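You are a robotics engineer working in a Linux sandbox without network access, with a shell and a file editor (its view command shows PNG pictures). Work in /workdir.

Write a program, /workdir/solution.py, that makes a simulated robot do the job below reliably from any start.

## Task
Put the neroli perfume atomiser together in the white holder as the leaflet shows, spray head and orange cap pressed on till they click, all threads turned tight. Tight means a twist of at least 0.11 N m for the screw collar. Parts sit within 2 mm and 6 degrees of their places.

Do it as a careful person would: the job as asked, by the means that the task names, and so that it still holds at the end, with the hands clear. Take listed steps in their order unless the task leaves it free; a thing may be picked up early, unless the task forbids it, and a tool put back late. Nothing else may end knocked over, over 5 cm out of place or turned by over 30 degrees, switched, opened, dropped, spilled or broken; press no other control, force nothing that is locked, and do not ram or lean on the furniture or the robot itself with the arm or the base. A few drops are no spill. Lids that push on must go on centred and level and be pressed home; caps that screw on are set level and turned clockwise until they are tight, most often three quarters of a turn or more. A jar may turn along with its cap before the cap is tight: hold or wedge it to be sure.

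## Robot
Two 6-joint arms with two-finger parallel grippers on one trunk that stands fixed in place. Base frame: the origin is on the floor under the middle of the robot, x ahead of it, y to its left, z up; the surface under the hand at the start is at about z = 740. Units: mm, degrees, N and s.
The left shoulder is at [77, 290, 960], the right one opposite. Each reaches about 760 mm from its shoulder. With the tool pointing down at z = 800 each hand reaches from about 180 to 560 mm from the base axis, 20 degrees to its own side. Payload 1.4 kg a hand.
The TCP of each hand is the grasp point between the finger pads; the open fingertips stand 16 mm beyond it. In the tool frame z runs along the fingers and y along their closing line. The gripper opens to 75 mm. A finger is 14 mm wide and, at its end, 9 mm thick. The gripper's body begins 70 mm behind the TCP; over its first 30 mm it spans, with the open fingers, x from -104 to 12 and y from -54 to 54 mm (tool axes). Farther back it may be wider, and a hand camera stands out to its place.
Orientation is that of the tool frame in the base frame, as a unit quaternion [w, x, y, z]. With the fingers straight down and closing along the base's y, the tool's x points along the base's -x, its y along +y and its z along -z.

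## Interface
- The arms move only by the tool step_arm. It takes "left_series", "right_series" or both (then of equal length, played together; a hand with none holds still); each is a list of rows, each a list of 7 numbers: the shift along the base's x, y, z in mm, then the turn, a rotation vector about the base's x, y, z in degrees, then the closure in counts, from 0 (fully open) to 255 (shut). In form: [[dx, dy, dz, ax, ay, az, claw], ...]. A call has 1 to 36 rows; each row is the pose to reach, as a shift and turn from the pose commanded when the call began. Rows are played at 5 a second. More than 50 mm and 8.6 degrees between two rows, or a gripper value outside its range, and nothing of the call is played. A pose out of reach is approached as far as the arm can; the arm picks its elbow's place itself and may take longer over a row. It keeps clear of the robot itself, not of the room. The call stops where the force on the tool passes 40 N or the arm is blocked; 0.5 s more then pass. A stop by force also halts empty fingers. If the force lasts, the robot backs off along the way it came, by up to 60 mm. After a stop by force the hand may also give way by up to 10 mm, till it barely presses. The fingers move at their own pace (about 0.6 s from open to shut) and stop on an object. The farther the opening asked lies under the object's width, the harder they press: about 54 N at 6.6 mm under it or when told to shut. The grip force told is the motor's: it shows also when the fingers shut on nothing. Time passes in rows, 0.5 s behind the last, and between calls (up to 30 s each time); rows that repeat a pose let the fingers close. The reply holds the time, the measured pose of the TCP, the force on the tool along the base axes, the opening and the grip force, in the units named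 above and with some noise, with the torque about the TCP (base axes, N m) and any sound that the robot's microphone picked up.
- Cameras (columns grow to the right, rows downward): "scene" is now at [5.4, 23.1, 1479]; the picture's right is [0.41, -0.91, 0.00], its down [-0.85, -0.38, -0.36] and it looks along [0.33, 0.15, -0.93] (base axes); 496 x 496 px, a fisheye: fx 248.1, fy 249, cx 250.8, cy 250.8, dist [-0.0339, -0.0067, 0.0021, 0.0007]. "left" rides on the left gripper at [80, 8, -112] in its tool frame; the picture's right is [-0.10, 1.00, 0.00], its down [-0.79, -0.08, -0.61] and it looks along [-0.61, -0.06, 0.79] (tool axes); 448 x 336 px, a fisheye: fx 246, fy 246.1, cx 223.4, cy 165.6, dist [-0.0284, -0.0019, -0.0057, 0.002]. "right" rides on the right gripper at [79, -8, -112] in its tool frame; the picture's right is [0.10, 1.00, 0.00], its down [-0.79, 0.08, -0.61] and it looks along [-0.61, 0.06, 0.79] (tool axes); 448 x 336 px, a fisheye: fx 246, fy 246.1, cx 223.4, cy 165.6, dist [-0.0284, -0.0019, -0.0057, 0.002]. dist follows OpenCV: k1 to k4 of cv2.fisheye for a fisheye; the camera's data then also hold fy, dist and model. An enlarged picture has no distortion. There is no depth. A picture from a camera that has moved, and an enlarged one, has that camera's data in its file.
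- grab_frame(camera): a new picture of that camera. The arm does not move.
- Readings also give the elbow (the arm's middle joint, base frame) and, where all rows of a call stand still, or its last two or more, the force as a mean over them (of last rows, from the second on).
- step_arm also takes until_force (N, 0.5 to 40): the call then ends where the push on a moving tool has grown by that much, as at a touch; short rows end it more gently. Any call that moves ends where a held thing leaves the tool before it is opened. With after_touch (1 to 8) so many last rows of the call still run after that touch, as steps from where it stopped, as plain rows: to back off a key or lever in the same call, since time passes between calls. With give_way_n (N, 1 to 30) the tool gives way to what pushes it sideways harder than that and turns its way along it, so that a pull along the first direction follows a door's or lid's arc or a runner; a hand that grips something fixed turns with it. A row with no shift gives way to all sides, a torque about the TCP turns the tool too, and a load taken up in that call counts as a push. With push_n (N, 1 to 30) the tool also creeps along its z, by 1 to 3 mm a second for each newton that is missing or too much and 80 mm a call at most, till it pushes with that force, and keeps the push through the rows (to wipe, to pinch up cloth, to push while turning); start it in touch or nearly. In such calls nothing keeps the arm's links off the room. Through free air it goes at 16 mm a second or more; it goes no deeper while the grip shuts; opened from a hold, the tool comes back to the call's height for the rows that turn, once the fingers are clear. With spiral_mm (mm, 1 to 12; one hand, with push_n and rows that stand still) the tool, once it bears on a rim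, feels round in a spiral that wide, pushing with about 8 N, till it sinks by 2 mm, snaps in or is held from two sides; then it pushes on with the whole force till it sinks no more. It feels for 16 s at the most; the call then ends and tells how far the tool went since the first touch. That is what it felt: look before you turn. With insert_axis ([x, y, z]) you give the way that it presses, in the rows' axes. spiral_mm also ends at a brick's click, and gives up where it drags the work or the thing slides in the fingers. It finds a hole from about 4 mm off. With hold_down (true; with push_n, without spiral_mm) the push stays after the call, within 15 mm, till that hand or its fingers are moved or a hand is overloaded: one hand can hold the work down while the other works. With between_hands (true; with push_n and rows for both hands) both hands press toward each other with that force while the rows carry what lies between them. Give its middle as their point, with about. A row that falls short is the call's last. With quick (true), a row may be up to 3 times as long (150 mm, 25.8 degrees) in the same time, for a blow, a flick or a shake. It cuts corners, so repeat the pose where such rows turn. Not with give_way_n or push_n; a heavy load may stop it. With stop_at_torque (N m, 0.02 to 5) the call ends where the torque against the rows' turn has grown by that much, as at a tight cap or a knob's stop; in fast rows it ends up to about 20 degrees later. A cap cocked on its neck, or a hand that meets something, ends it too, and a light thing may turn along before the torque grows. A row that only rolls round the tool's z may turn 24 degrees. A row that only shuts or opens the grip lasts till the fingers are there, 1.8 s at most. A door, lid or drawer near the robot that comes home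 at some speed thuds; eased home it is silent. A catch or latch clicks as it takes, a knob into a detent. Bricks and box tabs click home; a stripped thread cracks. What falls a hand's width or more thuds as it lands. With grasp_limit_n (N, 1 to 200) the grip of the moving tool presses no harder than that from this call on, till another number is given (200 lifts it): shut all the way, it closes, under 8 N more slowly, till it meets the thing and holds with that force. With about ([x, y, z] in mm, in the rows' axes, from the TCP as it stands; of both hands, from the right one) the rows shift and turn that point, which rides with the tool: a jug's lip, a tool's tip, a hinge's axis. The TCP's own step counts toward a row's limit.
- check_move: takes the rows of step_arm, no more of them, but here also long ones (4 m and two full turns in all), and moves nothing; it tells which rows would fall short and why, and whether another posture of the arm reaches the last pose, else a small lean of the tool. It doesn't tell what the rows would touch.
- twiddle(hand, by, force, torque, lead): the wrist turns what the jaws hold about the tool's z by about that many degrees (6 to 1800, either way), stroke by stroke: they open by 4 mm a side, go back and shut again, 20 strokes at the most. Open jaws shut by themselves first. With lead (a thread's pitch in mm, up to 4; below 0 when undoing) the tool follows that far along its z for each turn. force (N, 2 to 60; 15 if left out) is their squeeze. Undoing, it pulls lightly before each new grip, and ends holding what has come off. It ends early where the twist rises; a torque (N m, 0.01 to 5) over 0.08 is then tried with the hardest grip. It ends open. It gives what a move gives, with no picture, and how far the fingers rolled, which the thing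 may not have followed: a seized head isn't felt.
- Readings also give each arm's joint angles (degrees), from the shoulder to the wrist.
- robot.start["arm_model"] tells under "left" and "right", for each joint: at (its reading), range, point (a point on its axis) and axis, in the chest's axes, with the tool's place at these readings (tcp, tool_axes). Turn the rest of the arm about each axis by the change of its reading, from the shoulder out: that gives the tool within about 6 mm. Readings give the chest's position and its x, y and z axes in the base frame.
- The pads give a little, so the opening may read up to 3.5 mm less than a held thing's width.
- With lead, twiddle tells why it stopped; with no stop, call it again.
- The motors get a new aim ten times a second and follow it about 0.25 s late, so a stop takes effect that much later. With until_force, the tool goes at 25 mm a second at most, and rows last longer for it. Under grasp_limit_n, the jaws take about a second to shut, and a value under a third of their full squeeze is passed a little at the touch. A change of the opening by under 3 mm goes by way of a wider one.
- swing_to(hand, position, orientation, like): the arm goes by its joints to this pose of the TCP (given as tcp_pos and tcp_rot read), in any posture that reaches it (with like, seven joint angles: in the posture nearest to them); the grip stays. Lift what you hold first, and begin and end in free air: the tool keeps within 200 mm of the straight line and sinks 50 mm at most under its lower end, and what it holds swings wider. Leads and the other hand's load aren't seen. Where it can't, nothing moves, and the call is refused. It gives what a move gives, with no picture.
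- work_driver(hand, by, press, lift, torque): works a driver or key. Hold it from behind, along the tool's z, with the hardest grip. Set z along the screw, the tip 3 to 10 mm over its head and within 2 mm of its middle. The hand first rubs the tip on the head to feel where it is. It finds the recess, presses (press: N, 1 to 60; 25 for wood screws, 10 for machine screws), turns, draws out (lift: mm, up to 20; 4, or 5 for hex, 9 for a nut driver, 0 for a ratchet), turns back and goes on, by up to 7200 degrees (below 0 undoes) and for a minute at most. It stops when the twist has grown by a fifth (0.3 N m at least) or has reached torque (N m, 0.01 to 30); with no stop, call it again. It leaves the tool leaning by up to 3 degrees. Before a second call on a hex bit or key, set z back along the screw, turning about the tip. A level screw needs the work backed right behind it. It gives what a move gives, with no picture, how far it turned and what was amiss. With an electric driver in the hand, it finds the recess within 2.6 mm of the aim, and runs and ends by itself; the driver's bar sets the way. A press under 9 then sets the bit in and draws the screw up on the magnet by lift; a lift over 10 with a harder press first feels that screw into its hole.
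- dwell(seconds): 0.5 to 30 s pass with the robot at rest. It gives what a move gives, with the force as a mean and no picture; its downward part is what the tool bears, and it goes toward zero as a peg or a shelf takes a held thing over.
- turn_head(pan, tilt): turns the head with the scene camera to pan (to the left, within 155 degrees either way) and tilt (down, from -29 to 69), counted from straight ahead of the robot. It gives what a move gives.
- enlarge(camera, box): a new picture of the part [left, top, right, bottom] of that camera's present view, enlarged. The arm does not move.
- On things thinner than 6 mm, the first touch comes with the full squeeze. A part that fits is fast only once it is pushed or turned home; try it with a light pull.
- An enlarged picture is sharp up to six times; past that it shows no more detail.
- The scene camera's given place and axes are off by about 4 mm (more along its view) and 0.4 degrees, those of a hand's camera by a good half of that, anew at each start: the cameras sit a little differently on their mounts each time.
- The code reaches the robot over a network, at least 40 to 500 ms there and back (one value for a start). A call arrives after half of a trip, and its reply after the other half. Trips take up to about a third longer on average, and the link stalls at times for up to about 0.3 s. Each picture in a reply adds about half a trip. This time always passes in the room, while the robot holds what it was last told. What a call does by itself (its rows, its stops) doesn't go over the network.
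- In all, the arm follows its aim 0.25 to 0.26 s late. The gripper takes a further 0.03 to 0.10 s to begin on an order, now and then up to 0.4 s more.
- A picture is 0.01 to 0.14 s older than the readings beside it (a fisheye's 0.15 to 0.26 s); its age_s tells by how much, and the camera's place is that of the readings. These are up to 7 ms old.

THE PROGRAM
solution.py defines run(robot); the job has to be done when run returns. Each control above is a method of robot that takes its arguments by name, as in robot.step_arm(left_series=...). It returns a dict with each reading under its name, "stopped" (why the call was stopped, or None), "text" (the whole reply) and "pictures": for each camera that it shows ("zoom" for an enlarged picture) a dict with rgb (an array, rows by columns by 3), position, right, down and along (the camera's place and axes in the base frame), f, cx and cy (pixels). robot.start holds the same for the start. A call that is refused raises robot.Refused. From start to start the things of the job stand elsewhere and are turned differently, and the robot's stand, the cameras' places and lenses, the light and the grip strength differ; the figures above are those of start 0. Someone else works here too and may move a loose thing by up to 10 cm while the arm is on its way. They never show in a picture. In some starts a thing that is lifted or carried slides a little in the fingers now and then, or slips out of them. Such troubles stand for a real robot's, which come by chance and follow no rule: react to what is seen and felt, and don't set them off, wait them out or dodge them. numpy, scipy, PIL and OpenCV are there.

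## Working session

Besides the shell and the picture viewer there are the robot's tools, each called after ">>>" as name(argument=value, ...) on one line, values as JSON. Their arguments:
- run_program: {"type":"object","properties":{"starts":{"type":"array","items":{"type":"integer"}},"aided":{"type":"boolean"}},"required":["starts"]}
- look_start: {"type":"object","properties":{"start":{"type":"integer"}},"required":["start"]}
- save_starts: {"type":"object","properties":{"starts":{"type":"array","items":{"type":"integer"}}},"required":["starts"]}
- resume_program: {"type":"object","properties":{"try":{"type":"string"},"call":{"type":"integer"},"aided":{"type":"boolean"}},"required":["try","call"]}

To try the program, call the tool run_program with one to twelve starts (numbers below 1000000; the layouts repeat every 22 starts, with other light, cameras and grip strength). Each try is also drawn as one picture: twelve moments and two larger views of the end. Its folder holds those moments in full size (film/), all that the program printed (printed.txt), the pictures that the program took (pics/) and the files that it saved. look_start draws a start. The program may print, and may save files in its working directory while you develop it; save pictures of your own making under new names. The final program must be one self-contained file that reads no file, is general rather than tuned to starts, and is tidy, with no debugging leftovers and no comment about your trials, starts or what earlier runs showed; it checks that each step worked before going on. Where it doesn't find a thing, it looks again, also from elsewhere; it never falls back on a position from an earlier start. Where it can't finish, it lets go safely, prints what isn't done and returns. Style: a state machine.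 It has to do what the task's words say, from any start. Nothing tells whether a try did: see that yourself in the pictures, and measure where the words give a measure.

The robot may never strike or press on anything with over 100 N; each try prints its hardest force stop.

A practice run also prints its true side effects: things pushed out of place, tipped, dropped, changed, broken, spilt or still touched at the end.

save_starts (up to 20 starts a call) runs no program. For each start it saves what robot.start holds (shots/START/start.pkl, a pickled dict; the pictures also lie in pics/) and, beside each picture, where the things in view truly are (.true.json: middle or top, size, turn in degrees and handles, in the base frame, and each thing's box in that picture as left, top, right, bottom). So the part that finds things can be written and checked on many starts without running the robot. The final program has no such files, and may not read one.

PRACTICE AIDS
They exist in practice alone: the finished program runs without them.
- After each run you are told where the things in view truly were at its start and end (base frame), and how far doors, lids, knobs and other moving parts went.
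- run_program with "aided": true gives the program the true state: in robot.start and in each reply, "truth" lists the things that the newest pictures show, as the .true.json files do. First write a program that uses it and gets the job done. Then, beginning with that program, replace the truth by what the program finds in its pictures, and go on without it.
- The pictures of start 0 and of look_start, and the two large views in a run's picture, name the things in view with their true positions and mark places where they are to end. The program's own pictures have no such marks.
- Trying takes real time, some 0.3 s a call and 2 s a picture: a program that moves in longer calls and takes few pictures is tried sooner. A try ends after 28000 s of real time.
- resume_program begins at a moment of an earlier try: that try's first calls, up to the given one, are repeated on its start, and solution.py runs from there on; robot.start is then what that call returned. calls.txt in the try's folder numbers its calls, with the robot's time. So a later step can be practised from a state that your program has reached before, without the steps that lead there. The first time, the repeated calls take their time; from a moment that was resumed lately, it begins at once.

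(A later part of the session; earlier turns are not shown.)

```bash
cd /workdir; cat src/h_job.py; cat exp/r1.py
```

```text
# ---------------------------------------------------------------- the job

FIXED = variances(0.01, 0.01, 0.01, 0.01, 0.01, 0.01)
TIGHT, PITCH = 0.2, 3.0


def standing(sideways, yaw):
    """The covariance of a thing that stands on the table."""
    return variances(sideways, sideways, 0.3, 0.1, 0.1, yaw)


def parked(side, work_bearing=0.0):
    """A pose out of the head's view of the work; within the robot's own width, unless the work lies on this side."""
    yaw = SIDES[side] * (34 + np.clip(SIDES[side] * work_bearing, 0, 40))
    return pose(arm_base(side) + turn(Z * yaw) @ (195, 0, 60), hand_axes(yaw))


class Job:
    """The state machine. Each state is a method that returns the name of the next."""

    def __init__(self, robot):
        self.robot = robot
        self.hands = [Hand(robot, side) for side in SIDES]
        self.lookout = Lookout(robot)
        self.todo = list(PARTS)
        self.places, self.others = {}, None
        self.hand = self.lean = self.pick_yaw = self.fit_yaw = None
        self.attempts, self.misses = collections.Counter(), []

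    @property
    def part(self):
        return self.todo[0]

    @property
    def fitted(self):
        return [part for part in PARTS if part not in self.todo]

    @property
    def axis(self):
        """Where the present part is to go on."""
        return self.places[PUMP if self.part in (COLLAR, HEAD) else HOLDER][:2, 3]

    def attempt(self, what, limit):
        """Count a try at something for the present part; how many there were before."""
        self.attempts[self.part, what] += 1
        if self.attempts[self.part, what] > limit:
            raise Hopeless(f"{limit} tries to {what} the {self.part.name} failed")
        return self.attempts[self.part, what] - 1

    def clearance(self, *without):
        return Clearance(self.others, {thing: place for thing, place in self.places.items() if thing not in without})

    # ---- moves

    def travel(self, goal, within=3.0):
        """Go to the goal, over all that stands in the way."""
        hand = self.hand
        points = hand_points(round(hand.width))
        if hand.held:
            points = np.r_[points, carry(hand.grip, hand.held.corners())]
        clearance, start = self.clearance(hand.held), hand.tool
        far = gap_between(start, goal)[0] > 200 and not hand.held
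        level, pace = 0.0, 20.0 if hand.held else 40.0
        for tool in way_between(hand.side, start, goal, np.linspace(0, 1, 25)):
            placed = carry(tool, points)
            lack = max(min(8 - clearance.gaps(placed)[2], CARRY_Z + 15 - placed[:, 2].min()), far * (CARRY_Z - placed[:, 2].min()))
            if lack > 0:
                level = max(level, tool[2, 3] + lack)
        if level > min(start[2, 3], goal[2, 3]):
            for tool in (start, goal):
                hand.reach(raised(tool, max(0, level - tool[2, 3])), within=3.5, pace=pace, tries=2)
        hand.reach(goal, within, pace)

    def park(self):
        if self.hand is not None:
            self.travel(parked(self.hand.side, heading(self.places[HOLDER][:3, 3])), within=25)
        self.hand = None

    def aligned(self, height, shift=(0, 0)):
        """The tool's pose that holds the part upright on the axis of the work, this high over the holder."""
        hand, holder = self.hand, self.places[HOLDER]
        axes = hand_axes(self.fit_yaw, self.lean)
        axes = turn_between(axes @ hand.grip[:3, 2], Z) @ axes
        if self.part.period:
            axes = turn(Z * wrap(heading(holder[:3, 0]) - heading(axes @ hand.grip[:3, 0]), 180)) @ axes
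        return pose(np.r_[self.axis + shift, holder[2, 3] + height] - axes @ hand.grip[:3, 3], axes)

    # ---- looks

    def see_holder(self, picture=None):
        if self.hand.look_at(HOLDER, self.places, FIXED, picture) is None:
            raise Trouble("the holder isn't seen")

    def see_work(self):
        """Measure the held part and the work below it; how far the part is off the work's axis, and how high."""
        hand, part = self.hand, self.part
        self.see_holder()
        points = carry(hand.grip, part.corners())
        if part in (COLLAR, HEAD):
            points = np.r_[points, carry(inverse(hand.tool) @ self.places[PUMP], PUMP.corners() * (1, 1, 0) + 5 * Z)]
        picture = hand.picture(carry(inverse(hand.mount), points), 6)
        if not hand.look_at_held(self.places, picture):
            raise Slipped(f"the {part.name} isn't seen in the fingers")
        if part in (COLLAR, HEAD):
            pump = hand.look_at(PUMP, self.places, variances(0.6, 0.6, 0.2, 0.2, 0.2, 0.1), picture)
            if pump is not None:
                self.places[PUMP] = upright((*pump[:2, 3], self.places[PUMP][2, 3]))
        place = (hand.tool @ hand.grip)[:3, 3]
        return np.linalg.norm(place[:2] - self.axis), place[2] - self.places[HOLDER][2, 3]

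    def see_fitted(self):
        """How high over the holder the part sits on the work, or None if it isn't seen there."""
        self.see_holder()
        place = self.hand.look_at(self.part, self.places, variances(0.5, 0.5, 3, 0.7, 0.7, 0.7), least=0.4)
        if place is None:
            return None
        self.places[self.part][2, 3] = place[2, 3]
        return place[2, 3] - self.places[HOLDER][2, 3]

    def find(self, part, middles):
        """Look closely at these spots for the part; whether it was found."""
        self.places.pop(part, None)
        best = ({}, 0.33)
        for middle in middles:
            found, worth = locate_part(self.lookout.close_up(middle), part, middle, self.places)
            worth *= nearness(middle[:2], self.places[HOLDER][:2, 3])
            worth *= 0.7 ** sum(thing is part and np.linalg.norm(spot - middle[:2]) < 30 for thing, spot in self.misses)
            if worth > best[1]:
                best = (found, worth)
            if worth > 0.6:
                break
        self.places.update(best[0])
        return part in self.places

    # ---- states

    def start(self):
        for hand in self.hands:
            hand.reach(parked(hand.side), within=25)
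        holder = self.lookout.find_holder()
        if holder is None:
            raise Hopeless("the white holder isn't seen")
        self.places[HOLDER] = holder
        for hand in self.hands:
            hand.reach(parked(hand.side, heading(holder[:3, 3])), within=25)
        return "survey"

    def survey(self):
        self.attempt("find", 6)
        self.park()
        self.lookout.face(self.places[HOLDER][:3, 3])
        missing = [part for part in self.todo
                   if part not in self.places or not self.find(part, [self.places[part][:3, 3] + Z * part.span[1] / 2])]
        if missing:
            overview = self.lookout.overview()
            for part in missing:
                self.find(part, overview.candidates(part, self.places[HOLDER][:3, 3]))
            self.others = overview.heights(self.places, self.hands)
        return "plan" if self.part in self.places else "search"

    def search(self):
        raise Hopeless(f"the {self.part.name} isn't seen")

    def plan(self):
        cost, self.hand, self.lean, self.pick_yaw, self.fit_yaw = plan_grip(self.hands, self.part, self.places, self.others)
        log('plan', cost, self.hand.side, self.lean, self.pick_yaw, self.fit_yaw)
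        return "approach" if self.hand.anchored else "anchor"

    def anchor(self):
        """A hand's first look is at its own fingers and at the holder, which ties its readings to the table."""
        hand = self.hand
        self.attempt("get ready for", 4)
        if hand.width < 70:
            hand.open(75)
        self.travel(view_pose(hand.side, tool_on(COLLAR, self.places[HOLDER], self.fit_yaw, self.lean)), within=10)
        hand.calibrate()
        log('mount', hand.calibrated, twist_of(hand.mount @ inverse(hand.given_mount)))
        self.see_holder()
        hand.anchored = True
        return "approach"

    def approach(self):
        hand, part = self.hand, self.part
        self.attempt("approach", 8)
        if hand.width < 70:
            hand.open(75)
        self.travel(view_pose(hand.side, tool_on(part, self.places[part], self.pick_yaw, self.lean)), within=10)
        for doubt in (standing(8, 8), standing(2, 2)):
            place = hand.look_at(part, self.places, doubt)
            if place is None:
                self.misses.append((part, self.places.pop(part)[:2, 3]))
                raise Trouble(f"the {part.name} isn't where it was seen")
            place = upright((*place[:2, 3], TABLE_Z + part.foot), heading(place[:3, 0]))
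            if part is PUMP:
                self.places[STAND][:2, 3] = place[:2, 3]
            if part.period:
                self.pick_yaw += wrap(heading(place[:3, 0]) - self.pick_yaw, 90)
            self.places[part] = place
            self.travel(raised(tool_on(part, place, self.pick_yaw, self.lean), part.span[1] - part.tip_height + 10), within=2.5)
        return "grasp"

    def grasp(self):
        hand, part, place = self.hand, self.part, self.places[self.part]
        width = grip_width(part, place, self.pick_yaw)
        hand.open(width + 2 * SPARE)
        goal = tool_on(part, place, self.pick_yaw, self.lean)
        hand.lower(goal)
        log('at grasp', twist_of(inverse(goal) @ hand.tool))
        if hand.tool[2, 3] > goal[2, 3] + 4:
            raise Trouble(f"the fingers met something beside the {part.name}")
        hand.shut(part.squeeze)
        if not -3.5 < hand.width - width < 1.6:
            raise Trouble(f"the fingers didn't close on the {part.name}")
        hand.held, hand.grip, hand.held_width = part, inverse(hand.tool) @ place, hand.width
        hand.grip[1, 3] = 0
        if not hand.look_at_held(self.places):
            raise Trouble(f"the {part.name} isn't seen in the fingers")
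        return "carry"

    def carry(self):
        self.hand.lift(14 - self.part.span[0])
        self.travel(self.aligned(self.part.clear + 12))
        self.see_work()
        return "insert"

    def insert(self):
        hand, part = self.hand, self.part
        before = self.attempt("insert", 12)
        shift = turn(Z * (self.fit_yaw + 144 * before))[:2, 0] * 0.15 * before
        above = self.aligned(part.entry + 4, shift)
        if hand.tool[2, 3] > above[2, 3] + 10:
            hand.reach(self.aligned(part.clear + 5), within=2, pace=10, tries=3)
            hand.lower(above)
        hand.reach(above, within=1.2, pace=10, tries=3)
        self.see_work()
        log('hover', twist_of(inverse(self.places[HOLDER]) @ hand.tool @ hand.grip))
        hand.reach(self.aligned(part.entry + 2.5, shift), within=0.9, pace=10)
        hand.lower(self.aligned(part.seat - 5, shift), step=3.5)
        hand.stay(push=1)
        off, height = self.see_work()
        log('inserted', off, twist_of(inverse(self.places[HOLDER]) @ hand.tool @ hand.grip), 'pump', twist_of(inverse(self.places[HOLDER]) @ self.places.get(PUMP, np.eye(4)))[:2])
        if height > part.caught or off > (4 if part in (FLASK, PUMP) else 2.2):
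            return "back_off"
        self.places[part] = raised(self.places[HOLDER], height)
        return {COLLAR: "screw", HEAD: "press", CAP: "press"}.get(part, "release")

    def back_off(self):
        """Lift the part straight off the work, for another try."""
        hand, part = self.hand, self.part
        place = (hand.tool @ hand.grip)[:3, 3]
        height = part.clear if np.linalg.norm(place[:2] - self.axis) > 5 else part.entry
        hand.stay(push=0)
        hand.lift(max(self.places[HOLDER][2, 3] + height + 5 - place[2], 4))
        return "insert"

    def stroke(self, yaws):
        """Turn the gripped collar clockwise through these yaws, the last way to its seat in steps; the highest twist."""
        hand, place = self.hand, self.places[COLLAR]
        tools = [about(place[:3, 3], turn(Z * (yaw - yaws[0]))) @ hand.tool for yaw in yaws]
        loose = (place[2, 3] - self.places[HOLDER][2, 3] - COLLAR.seat - 0.7) / PITCH * 360
        swift = max(1, sum(yaws[0] - yaw < loose for yaw in yaws))
        hand.follow(tools[:swift], push=3)
        for tool in tools[swift:]:
            hand.follow([tool] * 3, push=2)
            if hand.torque[2] > TIGHT:
                break
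        return hand.torque[2]

    def screw(self):
        hand, place = self.hand, self.places[COLLAR]
        hand.held = None
        clearance = self.clearance(*self.fitted, COLLAR)
        lean, yaws = plan_strokes(hand, place, clearance)
        log('strokes', lean, yaws[0], yaws[-1])
        now = stroke_yaws(hand, place, self.lean, self.fit_yaw, clearance) or [self.fit_yaw]
        for _ in range(24):
            twist_held = self.stroke(now)
            hand.open(40)
            height = self.see_fitted()
            log('stroke', twist_held, height, self.robot.truth.get('screw collar', {}).get('yaw'), self.robot.truth.get('screw collar', {}).get('centre'))
            if twist_held > TIGHT and height is not None and height < COLLAR.seat + 1.2:
                return "release"
            yaw = heading(hand.tool[:3, 1]) - 90
            back = wrap(yaws[0] - yaw - 60) + 60
            shares = np.linspace(0, 1, int(np.hypot(back, lean - self.lean) / 7) + 3)[1:]
            hand.follow([tool_on(COLLAR, place, yaw + back * share, self.lean + (lean - self.lean) * share) for share in shares])
            self.lean, now = lean, yaws
            hand.reach(tool_on(COLLAR, place, yaws[0], lean), within=2, tries=2)
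            hand.shut(COLLAR.squeeze)
        raise Hopeless("the collar doesn't get tight")

    def press(self):
        hand, start, heard = self.hand, self.hand.reading, False
        for push in (7, 11, 15, 19, 23):
            reply = hand.play([start] * 5, push=push)
            heard = "snap" in reply["text"] or "click" in reply["text"]
            if heard or reply["stopped"] or np.linalg.norm((hand.reading - start)[:2, 3]) > 3 + push / 4:
                break
        hand.stay(push=1)
        log('pressed', push, heard)
        return "release" if heard else "back_off"

    def release(self):
        hand, part = self.hand, self.part
        hand.open(min(hand.width + 2 * SPARE, 75))
        hand.lift(part.span[1] - part.tip_height + 12)
        height = self.see_fitted()
        log('placed', part.name, height)
        if height is None or abs(height - part.seat) > 2:
            log('NOT SEATED')
        self.todo.pop(0)
        for hand in self.hands:
            hand.shunned.clear()
        return "survey" if self.todo else "finish"

    def regain(self):
        """Let go of whatever is left between the fingers, and look for the part afresh."""
        hand = self.hand
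        if hand is not None:
            hand.shunned.append(hand.tool)
            hand.open(min(hand.width + 2 * SPARE, 75) if hand.width > 10 else 40)
            hand.lift(max(CARRY_Z + 20 - hand.tool[2, 3], 20))
        return "survey"

    def finish(self):
        self.park()
        return None
def run(robot):
    REC[0]=robot=Rec(robot)
    job=Job(robot); state='start'
    try:
        while state:
            checkpoint(job,state)
            try: state=getattr(job,state)()
            except Trouble as e: log('TROUBLE',e); print(robot.n,e); state='regain'
    except Hopeless as e: print(robot.n,'HOPELESS',e); log('HOPELESS',e)
    except Exception: log(traceback.format_exc()); print(traceback.format_exc()[-200:])
```

```bash
cd /workdir; cat src/a_geom.py src/c_arm.py src/d_parts.py
```

```text
import collections
import functools
import itertools

import cv2
import numpy as np
from scipy.ndimage import maximum_filter, uniform_filter1d
from scipy.spatial import ConvexHull
from scipy.spatial.transform import Rotation

# ---------------------------------------------------------------- geometry

X, Y, Z = np.eye(3)
TABLE_Z = 740.0


def unit(v):
    v = np.asarray(v, float)
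    return v / np.linalg.norm(v, axis=-1, keepdims=True)


def turn(vector):
    """Rotation matrix of a rotation vector in degrees."""
    return Rotation.from_rotvec(np.radians(vector)).as_matrix()


def turn_vector(matrix):
    return np.degrees(Rotation.from_matrix(matrix[:3, :3]).as_rotvec())


def turn_between(a, b):
    """The shortest rotation that takes direction a to direction b."""
    a, b = unit(a), unit(b)
    axis = np.cross(a, b)
    size = np.linalg.norm(axis)
    return np.eye(3) if size < 1e-9 else turn(axis / size * np.degrees(np.arctan2(size, a @ b)))


def angle_between(a, b):
    return np.degrees(np.arccos(np.clip(unit(a) @ unit(b), -1, 1)))


def wrap(angle, period=360.0):
    return (angle + period / 2) % period - period / 2


def pose(place=(0, 0, 0), rotation=None):
    result = np.eye(4)
    result[:3, 3] = place
    if rotation is not None:
        result[:3, :3] = rotation[:3, :3]
    return result


def upright(place, yaw=0.0):
    return pose(place, turn(Z * yaw))


def heading(vector):
    return np.degrees(np.arctan2(vector[1], vector[0]))


def inverse(frame):
    return pose(-frame[:3, :3].T @ frame[:3, 3], frame[:3, :3].T)


def carry(frame, points):
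    return np.asarray(points, float) @ frame[:3, :3].T + frame[:3, 3]


def twist(six):
    """The pose made of a shift (mm) and a rotation vector (degrees)."""
    return pose(six[:3], turn(six[3:]))


def twist_of(frame):
    return np.r_[frame[:3, 3], turn_vector(frame)]


def about(point, rotation):
    point = np.asarray(point, float)
    return pose(point - rotation @ point, rotation)




def adjoint(frame):
    """Takes a small shift and turn, given in the axes that this frame is given in, to the frame's own axes."""
    back = frame[:3, :3].T
    return np.block([[back, back @ np.radians(np.cross(np.eye(3), frame[:3, 3])).T], [np.zeros((3, 3)), back]])


def raised(frame, height):
    return pose(Z * height) @ frame


def straightened(frame):
    return upright(frame[:3, 3], heading(frame[:3, 0]))
# ---------------------------------------------------------------- the arm's geometry

SIDES = {"left": 1, "right": -1}
UPPER_ARM, FOREARM, WRIST_LINK, HAND_LENGTH, TCP_OFFSET = 264.0, 252.2, 74.0, 166.3, 44.0
FOREARM_KINK = 13.76
# The plate that the arms stand on, with the margin that they keep from it.
PLATE_FRONT, PLATE_HALF_WIDTH, PLATE_TOP = 182.0, 450.0, 866.0
FINGERS_DOWN = np.diag([-1.0, 1.0, -1.0])


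def arm_base(side):
    return np.array([60.0, 300.0 * SIDES[side], 960.0])


def hand_axes(yaw, lean=0.0):
    """Fingers down with the camera on the near side, leaning away from it by lean degrees."""
    return turn(Z * yaw) @ turn(-Y * lean) @ FINGERS_DOWN


def posture(side, tool):
    """The arm's joints for a tool pose: their points and axes, and the room left to the nearest limit."""
    base = arm_base(side)
    x_axis, z_axis = tool[:3, 0], tool[:3, 2]
    wrist = tool[:3, 3] - HAND_LENGTH * z_axis - TCP_OFFSET * x_axis
    out = unit((wrist - base) * (1, 1, 0))
    across = np.cross(Z, out)
    link = unit(z_axis - (z_axis @ across) * across + 1e-9)
    shoulder, hinge = base + 20 * out, wrist - WRIST_LINK * link
    span = np.linalg.norm(hinge - shoulder)
    bend = np.arccos(np.clip((span ** 2 - UPPER_ARM ** 2 - FOREARM ** 2) / (2 * UPPER_ARM * FOREARM), -1, 1))
    upper = (np.arctan2((hinge - shoulder) @ out, (hinge - shoulder)[2])
             - np.arctan2(FOREARM * np.sin(bend), UPPER_ARM + FOREARM * np.cos(bend)))
    elbow = shoulder + UPPER_ARM * (np.sin(upper) * out + np.cos(upper) * Z)
    swivel = np.cross(across, link)
    pitch = wrap(np.degrees(np.arctan2(link @ out, link[2]) - upper - bend) - FOREARM_KINK)
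    sideways = np.degrees(np.arcsin(np.clip(z_axis @ across, -1, 1)))
    roll = np.degrees(np.arctan2(np.cross(swivel, x_axis) @ z_axis, swivel @ x_axis))
    room = min(UPPER_ARM + FOREARM - span, span - 120, 2 * (88 - abs(pitch)), 88 - abs(sideways), 112 - abs(roll))
    return (np.array([base, shoulder, elbow, hinge, wrist, wrist]),
            np.array([Z, across, across, across, swivel, z_axis]), room)


def arm_blocks(side, tool):
    """Convex blocks that hold the arm's links and its hand, as their corners."""
    cube = 60 * np.array(list(itertools.product((-1, 1), repeat=3)))
    points = [arm_base(side) - 80 * Z, *posture(side, tool)[0][1:5], *carry(tool, [(-50, 0, -80), (50, 0, -100), (0, 0, -25)])]
    return [np.r_[a + cube, b + cube] for a, b in zip(points, points[1:])]


def joint_effects(side, tool):
    """Shift (mm) and turn (degrees) of the tool for one degree of each joint, as columns."""
    points, axes, _ = posture(side, tool)
    return np.r_[np.radians(np.cross(axes, tool[:3, 3] - points)).T, axes.T]




def with_joints_turned(side, tool, angles):
    points, axes, _ = posture(side, tool)
    for point, axis, angle in zip(points[::-1], axes[::-1], angles[::-1]):
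        tool = about(point, turn(axis * angle)) @ tool
    return tool


def joint_turns(joints, start, end):
    """The turns of the joints, with these effects, that lead from one pose to another nearby."""
    change = np.r_[end[:3, 3] - start[:3, 3], turn_vector(end[:3, :3] @ start[:3, :3].T)]
    return np.linalg.solve(joints.T @ joints + 0.01 * np.eye(6), joints.T @ change)
# ---------------------------------------------------------------- the things, measured in mm

def hull_planes(points):
    return np.unique(ConvexHull(points).equations.round(6), axis=0)


def label_lines(half_width, y, low, high):
    x = np.copysign(half_width, y)
    corners = [(x, y, low), (-x, y, low), (-x, y, high), (x, y, high)]
    return [(corners[k], corners[(k + 1) % 4]) for k in range(4)]


class Thing:
    """A thing's shape, its origin's height over the table, and its half size and span of heights from there."""

    def __init__(self, name, shape, foot, half_size, span, period=None):
        self.name, self.shape, self.foot = name, shape, foot
        self.half_size, self.span, self.period = half_size, span, period

    def corners(self):
        x, y = self.half_size
        if self.period:
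            outline = [(x, y), (-x, y), (-x, -y), (x, -y)]
        else:
            outline = [(x * np.cos(a), x * np.sin(a)) for a in np.radians(np.arange(0, 360, 30))]
        return np.array([(u, v, z) for z in self.span for u, v in outline])


class Part(Thing):
    """A thing to be fitted.

    The fingertips grip it tip_height over its origin, with its axis pad_depth behind them. The other heights are
    those of its origin over the holder: where it clears the work, where it enters a close fit, under which it has
    entered that, and where it sits.
    """

    def __init__(self, *thing, grip_width, tip_height, pad_depth, squeeze, clear, entry, caught, seat):
        super().__init__(*thing)
        self.grip_width, self.tip_height, self.pad_depth, self.squeeze = grip_width, tip_height, pad_depth, squeeze
        self.clear, self.entry, self.caught, self.seat = clear, entry, caught, seat


HOLDER = Thing("white holder", Shape(
    lines=rectangle(42, 34.1, 0) + rectangle(24.5, 17.4, 0) + posts(42, 34.1, -27.4, 0) + rectangle(42, 34.1, -27.4),
    boxes=[((-42, -34.1, -27.4), (42, 34.1, 0)), ((-64, -11, -27.4), (64, 11, -23.4))]), 27.4, (42, 34), (-27.4, 0), 180)
STAND = Thing("pump stand", Shape(
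    lines=rectangle(32, 16, 82) + rectangle(32, 16, 72) + rectangle(32, 32, 4),
    boxes=[((-32, -16, 72), (32, 16, 82)), ((-30, -15, 0), (-24, 15, 82)), ((24, -15, 0), (30, 15, 82))]),
    0, (32, 32), (0, 82), 180)
FLASK = Part("flask", Shape(
    borders=label_lines(15.3, -15.1, 29.6, 52.5) + label_lines(15.3, 15.1, 29.6, 52.5),
    rounded=[((-22.1, -15, -1.1), (22.1, 15, 66), 3.7)], rings=[(80.9, 8.5), (80.9, 6.7)], walls=[(67, 80, 8.65)],
    boxes=[((-20.8, -13.7, 0.3), (20.8, 13.7, 64.7)), ((-18, -15, 4), (18, 15, 61))], drums=[(64, 80.9, 8.45)]),
    0, (22, 15), (0, 81), 180,
    grip_width=44, tip_height=33, pad_depth=14, squeeze=35, clear=0, entry=0, caught=-17, seat=-20)
PUMP = Part("pump", Shape(
    rings=[(0.6, 8), (12.4, 5.85), (18.5, 1.75), (-69, 1.2)],
    walls=[(1.5, 12, 6.05), (13, 18.3, 1.95), (-14, -1, 4.7), (-68, -23, 1.2)],
    drums=[(0.5, 0.6, 8), (0, 12.4, 5.85), (0, 18.5, 1.75), (-15, 0, 4.7), (-69, 0, 1.2)]), 82, (8, 8), (-69, 19),
    grip_width=12, tip_height=4.5, pad_depth=4.5, squeeze=30, clear=130, entry=78, caught=64, seat=61)
COLLAR = Part("collar", Shape(
    rings=[(0, 14.2), (1.5, 14.2), (15.4, 11.6), (15.4, 6.6)], walls=[(2, 15.4, 11.6)],
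    drums=[(0, 1.5, 14.2), (0, 15.4, 11.6)]), 0, (14, 14), (0, 15.4),
    grip_width=23, tip_height=6.5, pad_depth=4.5, squeeze=28, clear=80, entry=66, caught=61, seat=51)
HEAD = Part("spray head", Shape(
    rings=[(0, 7.1), (13.6, 6.85)], walls=[(0, 13, 7.1)], drums=[(0, 13.6, 6.85), (0, 13, 7.1)]), 0, (7, 7), (0, 14),
    grip_width=14, tip_height=4, pad_depth=5, squeeze=40, clear=80, entry=80, caught=81, seat=75)
CAP = Part("orange cap", Shape(
    rings=[(0, 15.05), (42.9, 14.7)], walls=[(0, 42, 15.05)], drums=[(0, 42.9, 14.7), (0, 42, 15.05)]), 0, (15, 15), (0, 43.2),
    grip_width=30, tip_height=18, pad_depth=12, squeeze=40, clear=89, entry=66.5, caught=60, seat=52.5)
PARTS = [FLASK, PUMP, COLLAR, HEAD, CAP]

# A finger in the tool frame, by levels: z, its far edge's x, its thickness. Its near edge runs straight.
FINGER_LEVELS = [(16.0, -7.7, 3.2), (-11.4, -32.4, 8.0), (-33.1, -52.0, 17.1), (-62.0, -100.0, 28.0)]
FINGER_NEAR_X, FINGER_TIP_Z = 5.7, 16.0


def finger_solid(sign):
    corners = [[(x, sign * y, z) for x in (far, FINGER_NEAR_X) for y in (0.4, thick)] for z, far, thick in FINGER_LEVELS]
    return Shape(hulls=[hull_planes(a + b) for a, b in zip(corners, corners[1:])])


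FINGER_SOLIDS = {sign: finger_solid(sign) for sign in (-1, 1)}
PALM = Shape(boxes=[((-104, -54, -100), (12, 54, -62))])


def finger_outline(width):
    """The outline of the open fingers as the hand's camera sees it."""
    lines = []
    for sign in (-1, 1):
        def at(x, out, z):
            return x, sign * (width / 2 + out), z
        lines += [(at(5.67, 3.46, 14.48), at(5.67, 8.05, -11.43)), (at(5.67, 8.05, -11.43), at(5.67, 17.12, -33.14)),
                  (at(5.67, 1.00, 15.98), at(5.67, 2.85, 15.98)), (at(4.65, 0.48, 15.98), at(-7.74, 0.48, 15.98)),
                  (at(-9.59, 0.48, 13.93), at(-44.61, 2.51, -24.98))]
    return Shape(lines=lines)


@functools.lru_cache(maxsize=None)
def hand_points(width):
    """Points on the outside of the fingers, the palm and the camera, in the tool frame."""
    points = []
    heights, far_edges, thicknesses = np.array(FINGER_LEVELS[::-1]).T
    for z in np.r_[16, 9, 1, -7, -16, -26, -38, -50, -62]:
        far, thick = np.interp(z, heights, far_edges), max(np.interp(z, heights, thicknesses), 5)
        for x in np.linspace(far, FINGER_NEAR_X, int((FINGER_NEAR_X - far) / 14) + 2):
            points += [(x, sign * (width / 2 + out), z) for sign in (-1, 1) for out in (0, thick)]
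    points += [(x, y, z) for x in np.linspace(-104, 12, 8) for y in np.linspace(-54, 54, 8) for z in (-68, -98)]
    points += [(x, 0, -118) for x in (20, 35, 50, 65)]
    points += [(x, y, z) for x, z in ((70, -120), (88, -106), (102, -124)) for y in (-20, -7, 7, 20)]
    return np.array(points, float)
```

```bash
cd /workdir; cat src/b_vision.py src/e_survey.py
```

```text
# ---------------------------------------------------------------- pictures and edge fitting

class Picture:
    """A picture with its camera. Points are given in the camera's frame."""

    def __init__(self, data):
        self.rgb = np.asarray(data["rgb"]).astype(np.float32)
        self.height, self.width = self.rgb.shape[:2]
        axes = np.array([data["right"], data["down"], data["along"]], float).T
        self.pose = pose(data["position"], Rotation.from_matrix(axes).as_matrix())
        self.focal = np.array([data["f"], data.get("fy", data["f"])], float)
        self.centre = np.array([data["cx"], data["cy"]], float)
        self.dist = np.array(data["dist"], float) if data.get("model") == "fisheye" else None
        self.smooth = cv2.GaussianBlur(self.rgb, (0, 0), 0.8)
        self.level = cv2.GaussianBlur(self.rgb, (0, 0), 3.0) + 14.0
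        self.fields = {}

    def field(self, blur):
        """Edge directions as doubled angles, with a length that saturates at clear edges."""
        if blur not in self.fields:
            gx, gy = (cv2.Sobel(self.smooth, -1, *order) / 8 / self.level for order in ((1, 0), (0, 1)))
            xx, yy, diagonal = contrast(gx) ** 2, contrast(gy) ** 2, contrast(gx + gy) ** 2
            doubled = np.dstack([xx - yy, diagonal - xx - yy]) / (xx + yy + 0.02 ** 2)[..., None]
            self.fields[blur] = cv2.GaussianBlur(doubled.astype(np.float32), (0, 0), blur)
        return self.fields[blur]

    def project(self, points):
        points = np.asarray(points, float)
        if self.dist is None:
            flat = points[..., :2] / np.maximum(points[..., 2:], 1e-3)
        else:
            radius = np.maximum(np.linalg.norm(points[..., :2], axis=-1, keepdims=True), 1e-9)
            angle = np.arctan2(radius, points[..., 2:])
            flat = points[..., :2] / radius * angle * np.polyval(np.r_[self.dist[::-1], 1], angle ** 2)
        return flat * self.focal + self.centre

    def rays(self, pixels):
        """Directions through pixels of an enlarged (undistorted) picture."""
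        flat = (np.asarray(pixels, float) - self.centre) / self.focal
        return unit(np.concatenate([flat, np.ones_like(flat[..., :1])], axis=-1))

    def holds(self, pixels, margin=3):
        return ((pixels >= margin) & (pixels <= np.array([self.width, self.height]) - 1 - margin)).all(axis=-1)

    def pixels_of(self, base_points):
        return self.project(carry(inverse(self.pose), base_points))

    def on_level(self, pixels, z):
        """Where the rays through these pixels meet the height z, in the base frame."""
        rays = self.rays(pixels) @ self.pose[:3, :3].T
        return self.pose[:3, 3] + rays * (z - self.pose[2, 3]) / rays[..., 2:]

    @staticmethod
    def sample(image, pixels):
        pixels = np.asarray(pixels, np.float32)
        return cv2.remap(image, pixels[..., 0], pixels[..., 1], cv2.INTER_LINEAR, borderMode=cv2.BORDER_REPLICATE)


class Shape:
    """A rigid thing as straight edges, rounded blocks, and rings and walls about its z axis; its solids hide edges.

    Borders are straight edges that run anticlockwise round a whiter patch.
    """

    def __init__(self, borders=(), lines=(), rounded=(), rings=(), walls=(), boxes=(), drums=(), hulls=()):
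        self.lines = [(np.array(a, float), np.array(b, float)) for a, b in (*borders, *lines)]
        self.border_count = len(borders)
        self.rounded, self.rings, self.walls, self.drums = list(rounded), list(rings), list(walls), list(drums)
        self.hulls = list(hulls)
        for low, high in boxes:
            self.hulls.append(np.c_[np.r_[np.eye(3), -np.eye(3)], np.r_[-np.array(high), low]])

    def edges(self, eye, step):
        """Points, directions and edge numbers of all edges, seen from the eye."""
        lines = list(self.lines)
        for low, high, radius in self.rounded:
            middle, core = np.add(low, high) / 2, np.subtract(high, low) / 2 - radius
            for out in map(np.array, itertools.product((-1, 0, 1), repeat=3)):
                if np.abs(out).sum() == 2:
                    along = core * (out == 0)
                    normal = unit(np.cross(along, eye - middle - out * core))
                    normal *= np.sign(normal @ out)
                    if (normal * out >= 0).all():
                        point = middle + out * core + radius * normal
                        lines.append((point - along, point + along))
        reach = np.hypot(eye[0], eye[1])
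        for low, high, radius in self.walls:
            if reach > radius:
                for side in (-1, 1):
                    angle = np.arctan2(eye[1], eye[0]) + side * np.arccos(radius / reach)
                    foot = radius * np.array([np.cos(angle), np.sin(angle), 0])
                    lines.append((foot + low * Z, foot + high * Z))
        points, directions = [], []
        for a, b in lines:
            count = max(2, int(np.linalg.norm(b - a) / step))
            points.append(a + np.outer((np.arange(count) + 0.5) / count, b - a))
            directions.append(np.tile(unit(b - a), (count, 1)))
        for height, radius in self.rings:
            angle = np.linspace(0, 2 * np.pi, max(12, int(2 * np.pi * radius / step)), endpoint=False)
            points.append(np.c_[radius * np.cos(angle), radius * np.sin(angle), np.full_like(angle, height)])
            directions.append(np.c_[-np.sin(angle), np.cos(angle), 0 * angle])
        numbers = np.concatenate([np.full(len(p), k) for k, p in enumerate(points)])
        return np.concatenate(points), np.concatenate(directions), numbers

    def hides(self, eye, points, grow):
        """Which of the points lie behind this thing's solids, each grown by so many mm."""
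        hidden = np.zeros(len(points), bool)
        way = points - eye + 1e-9
        for planes in self.hulls:
            speed = way @ planes[:, :3].T
            meet = (grow - planes[:, 3] - planes[:, :3] @ eye) / speed
            enter = np.where(speed < 0, meet, 0).max(axis=1)
            leave = np.where(speed > 0, meet, 1).min(axis=1)
            hidden |= np.maximum(enter, 0) < np.minimum(leave, 1)
        for low, high, radius in self.drums:
            a = (way[:, :2] ** 2).sum(axis=1)
            b = way[:, :2] @ eye[:2]
            root = np.sqrt(np.maximum(b * b - a * (eye[:2] @ eye[:2] - (radius + grow) ** 2), 0))
            ends = (np.array([[low - grow], [high + grow]]) - eye[2]) / way[:, 2]
            enter = np.maximum((-b - root) / a, ends.min(axis=0))
            leave = np.minimum((-b + root) / a, ends.max(axis=0))
            hidden |= np.maximum(enter, 0) < np.minimum(leave, 1)
        return hidden


def rectangle(half_x, half_y, z):
    corners = [(half_x, half_y, z), (-half_x, half_y, z), (-half_x, -half_y, z), (half_x, -half_y, z)]
    return [(corners[k], corners[(k + 1) % 4]) for k in range(4)]


def posts(half_x, half_y, low, high):
    return [((x, y, low), (x, y, high)) for x in (-half_x, half_x) for y in (-half_y, half_y)]


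def visible_edges(picture, shape, frame, blockers=(), spacing=3.0):
    """The shape's edge points that the picture shows, with their pixels, normals and edge numbers."""
    eye = inverse(frame)[:3, 3]
    points, directions, numbers = shape.edges(eye, spacing * np.linalg.norm(eye) / picture.focal[0])
    seen = carry(frame, points)
    pixels = picture.project(seen)
    along = picture.project(carry(frame, points + 0.05 * directions)) - pixels
    keep = picture.holds(pixels) & (seen[:, 2] > 10) & ~shape.hides(eye, points, -0.06)
    for other, other_frame, grow in blockers:
        back = inverse(other_frame)
        keep &= ~other.hides(back[:3, 3], carry(back, seen), grow)
    normals = unit(np.c_[along[:, 1], -along[:, 0]] + 1e-12)
    return points[keep], pixels[keep], normals[keep], numbers[keep]


def contrast(change):
    """Size of a relative change of colour; a change of hue counts more than one of shade."""
    shade = change.mean(axis=-1)
    return np.sqrt(shade ** 2 + 3.0 * ((change - shade[..., None]) ** 2).sum(axis=-1))


def edge_profiles(picture, shape, pixels, normals, numbers, reach):
    """Edge strength across each edge point, in steps of half a pixel, averaged along the edge."""
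    offsets = np.arange(-2 * reach - 2, 2 * reach + 3) / 2
    grid = pixels[:, None] + normals[:, None] * offsets[None, :, None]
    colours = picture.sample(picture.smooth, grid)
    change = (colours[:, 2:] - colours[:, :-2]) / picture.sample(picture.level, grid)[:, 1:-1]
    runs = np.flatnonzero((np.diff(numbers) != 0) | (np.linalg.norm(np.diff(pixels, axis=0), axis=1) > 8)) + 1
    change = np.concatenate([uniform_filter1d(part, 3, axis=0, mode="nearest") for part in np.split(change, runs)])
    wrong_way = (numbers < shape.border_count)[:, None] & (change[..., 2] < 0)
    return offsets[1:-1], np.where(wrong_way, 0, contrast(change))


def match_edges(picture, shape, pixels, normals, numbers, reach):
    """Offset of the likeliest edge from each point, and a weight for it."""
    offsets, strength = edge_profiles(picture, shape, pixels, normals, numbers, reach)
    before, middle, after = strength[:, :-2], strength[:, 1:-1], strength[:, 2:]
    worth = np.where((middle >= before) & (middle > after), middle / (middle + 0.05), 0)
    best = (worth * np.exp(-(offsets[1:-1] / (reach + 1)) ** 2)).argmax(axis=1)
    row = np.arange(len(best))
    a, b, c = before[row, best], middle[row, best], after[row, best]
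    fine = np.clip(0.5 * (c - a) / np.maximum(2 * b - a - c, 1e-6), -0.5, 0.5)
    weight = np.where(worth[row, best] > 0, b ** 2 / (b ** 2 + 0.025 ** 2), 0)
    return offsets[1:-1][best] + 0.5 * fine, weight


class Fit:
    """A shape's pose in a camera's frame, the share of its edges found there, and the pose's information."""

    def __init__(self, frame, support=0.0, count=0, information=None):
        self.frame, self.support, self.count, self.information = frame, support, count, information


def fit_shape(pictures, shape, frame, prior, blockers=(), reaches=(8, 5, 3, 2, 2)):
    """Fit a shape to the edges in pictures from one place; prior(frame) gives residuals in sigmas."""
    nudges = [twist(step) for step in np.eye(6) * 1e-3]
    damping = np.diag([1e-6] * 5 + [1e-6 if shape.lines else 1e6])
    result = Fit(frame)
    for reach in reaches:
        sets = []
        for picture in pictures:
            points, pixels, normals, numbers = visible_edges(picture, shape, frame, blockers)
            if len(points) > 3:
                offsets, weight = match_edges(picture, shape, pixels, normals, numbers, reach)
                sets.append((picture, points, pixels + normals * offsets[:, None], normals, weight))
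        if not sets:
            return Fit(frame)
        found = np.concatenate([entry[4] for entry in sets])

        def misses(candidate):
            return np.concatenate([((picture.project(carry(candidate, points)) - targets) * normals).sum(axis=1)
                                   for picture, points, targets, normals, _ in sets])

        for _ in range(4):
            miss, pull = misses(frame), prior(frame)
            slope = np.array([misses(frame @ nudge) - miss for nudge in nudges]).T * 1e3
            slope[:, 5] *= bool(shape.lines)
            pull_slope = np.array([prior(frame @ nudge) - pull for nudge in nudges]).T * 1e3
            weight = found / (1 + (miss / (0.3 * reach)) ** 2) ** 2 / max(1.0, found.sum() / 30)
            information = slope.T @ (slope * weight[:, None])
            step = np.linalg.solve(information + pull_slope.T @ pull_slope + damping,
                                   -slope.T @ (weight * miss) - pull_slope.T @ pull)
            frame = frame @ twist(step)
        support = float((found * (np.abs(misses(frame)) < 1.0)).mean())
        result = Fit(frame, support, len(found), information)
    return result


def near(frame, spread):
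    """A prior that keeps a pose near this one, with a covariance in its own axes (mm and degrees)."""
    back, scale = inverse(frame), np.linalg.inv(np.linalg.cholesky(spread))
    return lambda candidate: scale @ twist_of(back @ candidate)


def variances(*sigmas):
    return np.diag(np.square(sigmas, dtype=float))


def search_shape(picture, shape, frames, window, blockers=(), count=4, blur=1.5):
    """Slide the shape, in each of these poses, across the picture by up to window mm; the best poses first."""
    found = []
    field = picture.field(blur)
    for frame in frames:
        points, pixels, normals, _ = visible_edges(picture, shape, frame, blockers, spacing=2.0)
        if len(points) < 8:
            continue
        middle = carry(frame, points.mean(axis=0))
        span = int(window * picture.focal[0] / np.linalg.norm(middle)) + 1
        cells = np.round(pixels).astype(int)
        low, high = cells.min(axis=0), cells.max(axis=0) + 1
        template = np.zeros((*(high - low)[::-1], 2), np.float32)
        template[cells[:, 1] - low[1], cells[:, 0] - low[0]] = np.c_[
            normals[:, 0] ** 2 - normals[:, 1] ** 2, 2 * normals[:, 0] * normals[:, 1]]
        padded = cv2.copyMakeBorder(field, span, span, span, span, cv2.BORDER_CONSTANT)
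        score = cv2.matchTemplate(padded[low[1]:high[1] + 2 * span, low[0]:high[0] + 2 * span], template, cv2.TM_CCORR)
        score /= len(points)
        peaks = np.argwhere(score == maximum_filter(score, 9))
        for row, column in peaks[np.argsort(-score[peaks[:, 0], peaks[:, 1]])[:count]]:
            ray = picture.rays(picture.project(middle) + (column - span, row - span))
            found.append((score[row, column], pose(ray * np.linalg.norm(middle) - middle) @ frame))
    found.sort(key=lambda entry: -entry[0])
    return [frame for _, frame in found[:count]]


# ---------------------------------------------------------------- finding things on the table

CELL = 2.0
GRID = np.dstack(np.meshgrid(np.arange(140, 900, CELL), np.arange(-820, 820, CELL), indexing="ij"))


def cell_of(points):
    cells = np.round((np.asarray(points)[..., :2] - GRID[0, 0]) / CELL).astype(int)
    return np.clip(cells, 0, np.array(GRID.shape[:2]) - 1)


def disc(radius):
    size = 2 * int(round(radius)) + 1
    return cv2.getStructuringElement(cv2.MORPH_ELLIPSE, (size, size))


def colour_classes(picture):
    """Masks of the colours that matter, judged against the wood of the table in the same picture."""
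    logs = np.log(picture.smooth + 4)
    red, yellow, light = logs[..., 0] - logs[..., 1], logs[..., 1] - logs[..., 2], logs.mean(axis=2)
    woody = (red + yellow > 0.2) & (red < 0.3) & (yellow < 0.5)
    if woody.mean() < 0.02:
        woody = np.ones_like(woody)
    red, yellow = red - np.median(red[woody]), yellow - np.median(yellow[woody])
    wood = (red + yellow > -0.28) & (red < 0.1) & (yellow < 0.2) & (light > np.median(light[woody]) - 0.9)
    weight = wood.astype(np.float32) + 1e-3
    light = light - cv2.blur(light * weight, (151, 151)) / cv2.blur(weight, (151, 151))
    neutral = (red + yellow < -0.3) & (red > -0.3)
    return {"wood": wood & (light > -0.75),
            HOLDER: neutral & (light > -0.1),
            PUMP: neutral & (light > -0.15),
            STAND: neutral & (light < -0.25),
            FLASK: (red > 0.08) & (red < 0.42) & (yellow > -0.25) & (yellow < 0.15) & (light > -1.0),
            COLLAR: (yellow > 0.2) & (yellow > 1.6 * red),
            HEAD: (light < -0.8) & (red < 0.15),
            CAP: (red > 0.27) & (yellow > 0.08) & (yellow < 0.6)}


def silhouette(picture, points):
    """The mask that these base-frame points enclose in the picture."""
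    mask = np.zeros((picture.height, picture.width), np.uint8)
    pixels = np.clip(picture.pixels_of(points), -4000, 4000)
    return cv2.fillConvexPoly(mask, cv2.convexHull(pixels.round().astype(np.int32)), 1)


def nearness(spots, holder):
    """How likely a part is to lie there: the parts are laid out round the holder."""
    return np.clip((620 - np.linalg.norm(spots - holder, axis=-1)) / 320, 0, 1)


class Survey:
    """Wide pictures of the table, laid onto a grid of it."""

    # For each thing: the height of its colour's middle, the radius it fills, and the ring around that is free of it.
    BLOBS = {HOLDER: (27, 34, 60, 76), FLASK: (42, 18, 42, 56), PUMP: (90, 5, 12, 17),
             COLLAR: (9, 12, 22, 30), HEAD: (7, 6, 13, 19), CAP: (22, 14, 32, 42)}

    def __init__(self, pictures):
        self.pictures = pictures
        self.classes = [colour_classes(picture) for picture in pictures]
        self.laid = {}

    def lay(self, masks, z):
        """Mean of the pictures' masks on the level z, and where any picture shows that level."""
        total, seen = np.zeros((2, *GRID.shape[:2]), np.float32)
        for picture, mask in zip(self.pictures, masks):
            corners = GRID[[0, -1, -1, 0], [0, 0, -1, -1]].mean(axis=0) + 100 * np.array([(0, 0), (1, 0), (1, 1), (0, 1)])
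            rays = carry(inverse(picture.pose), np.c_[corners, np.full(4, z)])
            lens = np.array([[picture.focal[0], 0, picture.centre[0]], [0, picture.focal[1], picture.centre[1]], Z])
            warp = lens @ np.linalg.lstsq(np.c_[((corners - GRID[0, 0]) / CELL)[:, ::-1], np.ones(4)], rays, rcond=None)[0].T
            both = cv2.warpPerspective(np.dstack([mask, np.ones_like(mask)]).astype(np.float32), warp, GRID.shape[1::-1],
                                       flags=cv2.INTER_LINEAR | cv2.WARP_INVERSE_MAP)
            total, seen = total + both[..., 0], seen + both[..., 1]
        return total / np.maximum(seen, 1e-3), seen > 0.5

    def share(self, colour, z, inner, outer):
        """How much of the ring between two radii around each cell has this colour."""
        ring = disc(outer / CELL).astype(np.float32)
        if inner:
            hole = disc(inner / CELL)
            ring -= np.pad(hole, (len(ring) - len(hole)) // 2)
        if (colour, z) not in self.laid:
            self.laid[colour, z] = self.lay([masks[colour] for masks in self.classes], z)[0]
        return cv2.filter2D(self.laid[colour, z], -1, ring / ring.sum())

    def candidates(self, thing, around=None, count=4):
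        """Places where the colours suit the thing, the likeliest first."""
        height, radius, inner, outer = self.BLOBS[thing]
        z = TABLE_Z + height
        score = self.share(thing, z, 0, radius) * np.clip(1 - 1.7 * self.share(thing, z, inner, outer), 0, 1)
        if thing is PUMP:
            score *= np.clip(2 * self.share(STAND, z, inner, outer), 0, 1)
        score *= np.clip(5 * self.share("wood", z, inner, 80 if thing is PUMP else outer + 15), 0, 1)
        score *= np.min([np.linalg.norm(GRID - arm_base(side)[:2], axis=2) for side in SIDES], axis=0) < 790
        if around is not None:
            score *= nearness(GRID, around[:2])
        score = cv2.GaussianBlur(score, (0, 0), max(radius / 4 / CELL, 0.7))
        peaks = np.argwhere((score == maximum_filter(score, int(2 * inner / CELL))) & (score > 0.08))
        peaks = peaks[np.argsort(-score[peaks[:, 0], peaks[:, 1]])[:count]]
        return [np.r_[GRID[row, column], z] for row, column in peaks]

    def heights(self, known, hands):
        """A map of how high other things than the known ones may stand, by how much of the wood they hide."""
        blocks = [carry(place, block) for thing, place in known.items() for block in blocks_of(thing)]
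        blocks += [block for hand in hands for block in arm_blocks(hand.side, hand.reading)]
        masks = []
        for picture, classes in zip(self.pictures, self.classes):
            mask = (~classes["wood"]).astype(np.uint8)
            for points in blocks:
                mask[cv2.dilate(silhouette(picture, points), disc(4)) > 0] = 0
            masks.append(cv2.morphologyEx(cv2.morphologyEx(mask, cv2.MORPH_CLOSE, disc(2)), cv2.MORPH_OPEN, disc(3)))
        heights = np.full(GRID.shape[:2], TABLE_Z, np.float32)
        standing = np.ones(GRID.shape[:2], bool)
        for z in TABLE_Z + np.arange(0, 115, 6):
            standing &= self.lay(masks, z)[0] > 0.5
            heights[standing] = z + 6
        heights[standing] = TABLE_Z + 300
        wood = cv2.morphologyEx((self.share("wood", TABLE_Z, 0, 20) > 0.9).astype(np.uint8), cv2.MORPH_OPEN, disc(8))
        table = cv2.fillConvexPoly(np.zeros_like(wood), cv2.convexHull(cv2.findNonZero(wood)), 1)
        heights[(table == 0) & (np.linalg.norm(GRID, axis=2) < 550)] = TABLE_Z
        heights[(GRID[..., 0] < PLATE_FRONT) & (np.abs(GRID[..., 1]) < PLATE_HALF_WIDTH)] = PLATE_TOP
        return heights


def blocks_of(thing):
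    """Convex blocks that hold the thing, as their corners."""
    def block(x, y, low, high):
        return np.array([(u, v, z) for u in (-x, x) for v in (-y, y) for z in (low, high)])
    extra = {HOLDER: [block(64, 11, -27.4, -21)], STAND: [block(32, 32, 0, 5), block(32, 16, 0, 82)]}
    return extra.get(thing, []) + ([] if thing is STAND else [thing.corners()])


def locate(picture, thing, middle, known, window=12.0):
    """Fit the thing, standing on the table near the blob's middle; its base-frame pose and how sure that is."""
    to_camera = inverse(picture.pose)
    blockers = [(other.shape, to_camera @ place, 1.0) for other, place in known.items() if other is not thing]
    foot = np.r_[middle[:2], TABLE_Z + thing.foot]
    frames = [to_camera @ upright(foot, yaw) for yaw in (np.arange(0, thing.period, 5) if thing.period else [0])]
    prior = near(to_camera @ upright(foot), variances(30, 30, 3, 0.4, 0.4, 1e4))
    colours = colour_classes(picture)[thing]
    best = (None, 0.0)
    for frame in search_shape(picture, thing.shape, frames, window, blockers, count=6):
        fit = fit_shape([picture], thing.shape, frame, prior, blockers, (4, 3, 2))
        place = picture.pose @ fit.frame
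        outline = silhouette(picture, carry(place, thing.corners())) > 0
        nearby = silhouette(picture, carry(place, 1.0 * thing.corners() + 8 * np.sign(thing.corners() - thing.corners().mean(axis=0)))) > 0
        inside = (colours & outline).sum() / max((colours & nearby).sum(), 0.15 * outline.sum(), 1)
        worth = fit.support * (1.0 if thing in (PUMP, STAND, HOLDER) else inside)
        if worth > best[1]:
            ray = unit(place[:3, 3] - picture.pose[:3, 3])
            best = (upright(place[:3, 3] + ray * (foot[2] - place[2, 3]) / ray[2], heading(place[:3, 0])), worth)
    return best


def locate_part(picture, part, middle, known):
    """The poses of the part and of the stand it hangs in, if any, and how sure they are."""
    if part is not PUMP:
        place, worth = locate(picture, part, middle, known, 22 if part is FLASK else 12)
        return {part: place}, worth
    stand, stand_worth = locate(picture, STAND, middle, known)
    if stand_worth < 0.5:
        return {}, 0.0
    place, worth = locate(picture, PUMP, stand[:3, 3], {**known, STAND: stand}, 2)
    return {STAND: stand, PUMP: place}, min(stand_worth, worth)


class Lookout:
    """The camera in the robot's head."""

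    def __init__(self, robot):
        self.robot, self.lens = robot, Picture(robot.start["pictures"]["scene"])

    def face(self, point):
        tilt = np.degrees(np.arctan2(1485 - point[2], np.hypot(*point[:2]) - 25))
        self.robot.turn_head(pan=float(heading(point)), tilt=float(min(tilt, 68)))

    def picture(self, offset, half):
        middle = np.clip(self.lens.centre + offset, half, self.lens.width - half)
        box = [int(value) for value in (*(middle - half), *(middle + half))]
        picture = Picture(self.robot.enlarge(camera="scene", box=box)["pictures"]["zoom"])
        self.lens.pose = picture.pose
        return picture

    def close_up(self, point):
        return self.picture(self.lens.pixels_of(point) - self.lens.centre, 42)

    def find_holder(self):
        pictures = []
        for pan in (-40, 40, 0):
            self.robot.turn_head(pan=pan, tilt=56)
            pictures.append(self.picture(0, 85))
        best = (None, 0.55)
        for middle in Survey(pictures).candidates(HOLDER, count=6):
            self.face(middle)
            best = max(best, locate(self.picture(0, 42), HOLDER, middle, {}, 16), key=lambda found: found[1])
            if best[1] > 0.72:
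                break
        return best[0]

    def overview(self):
        return Survey([self.picture(np.array([right, down]), 62) for right in (-58, 58) for down in (-58, 58)])
```

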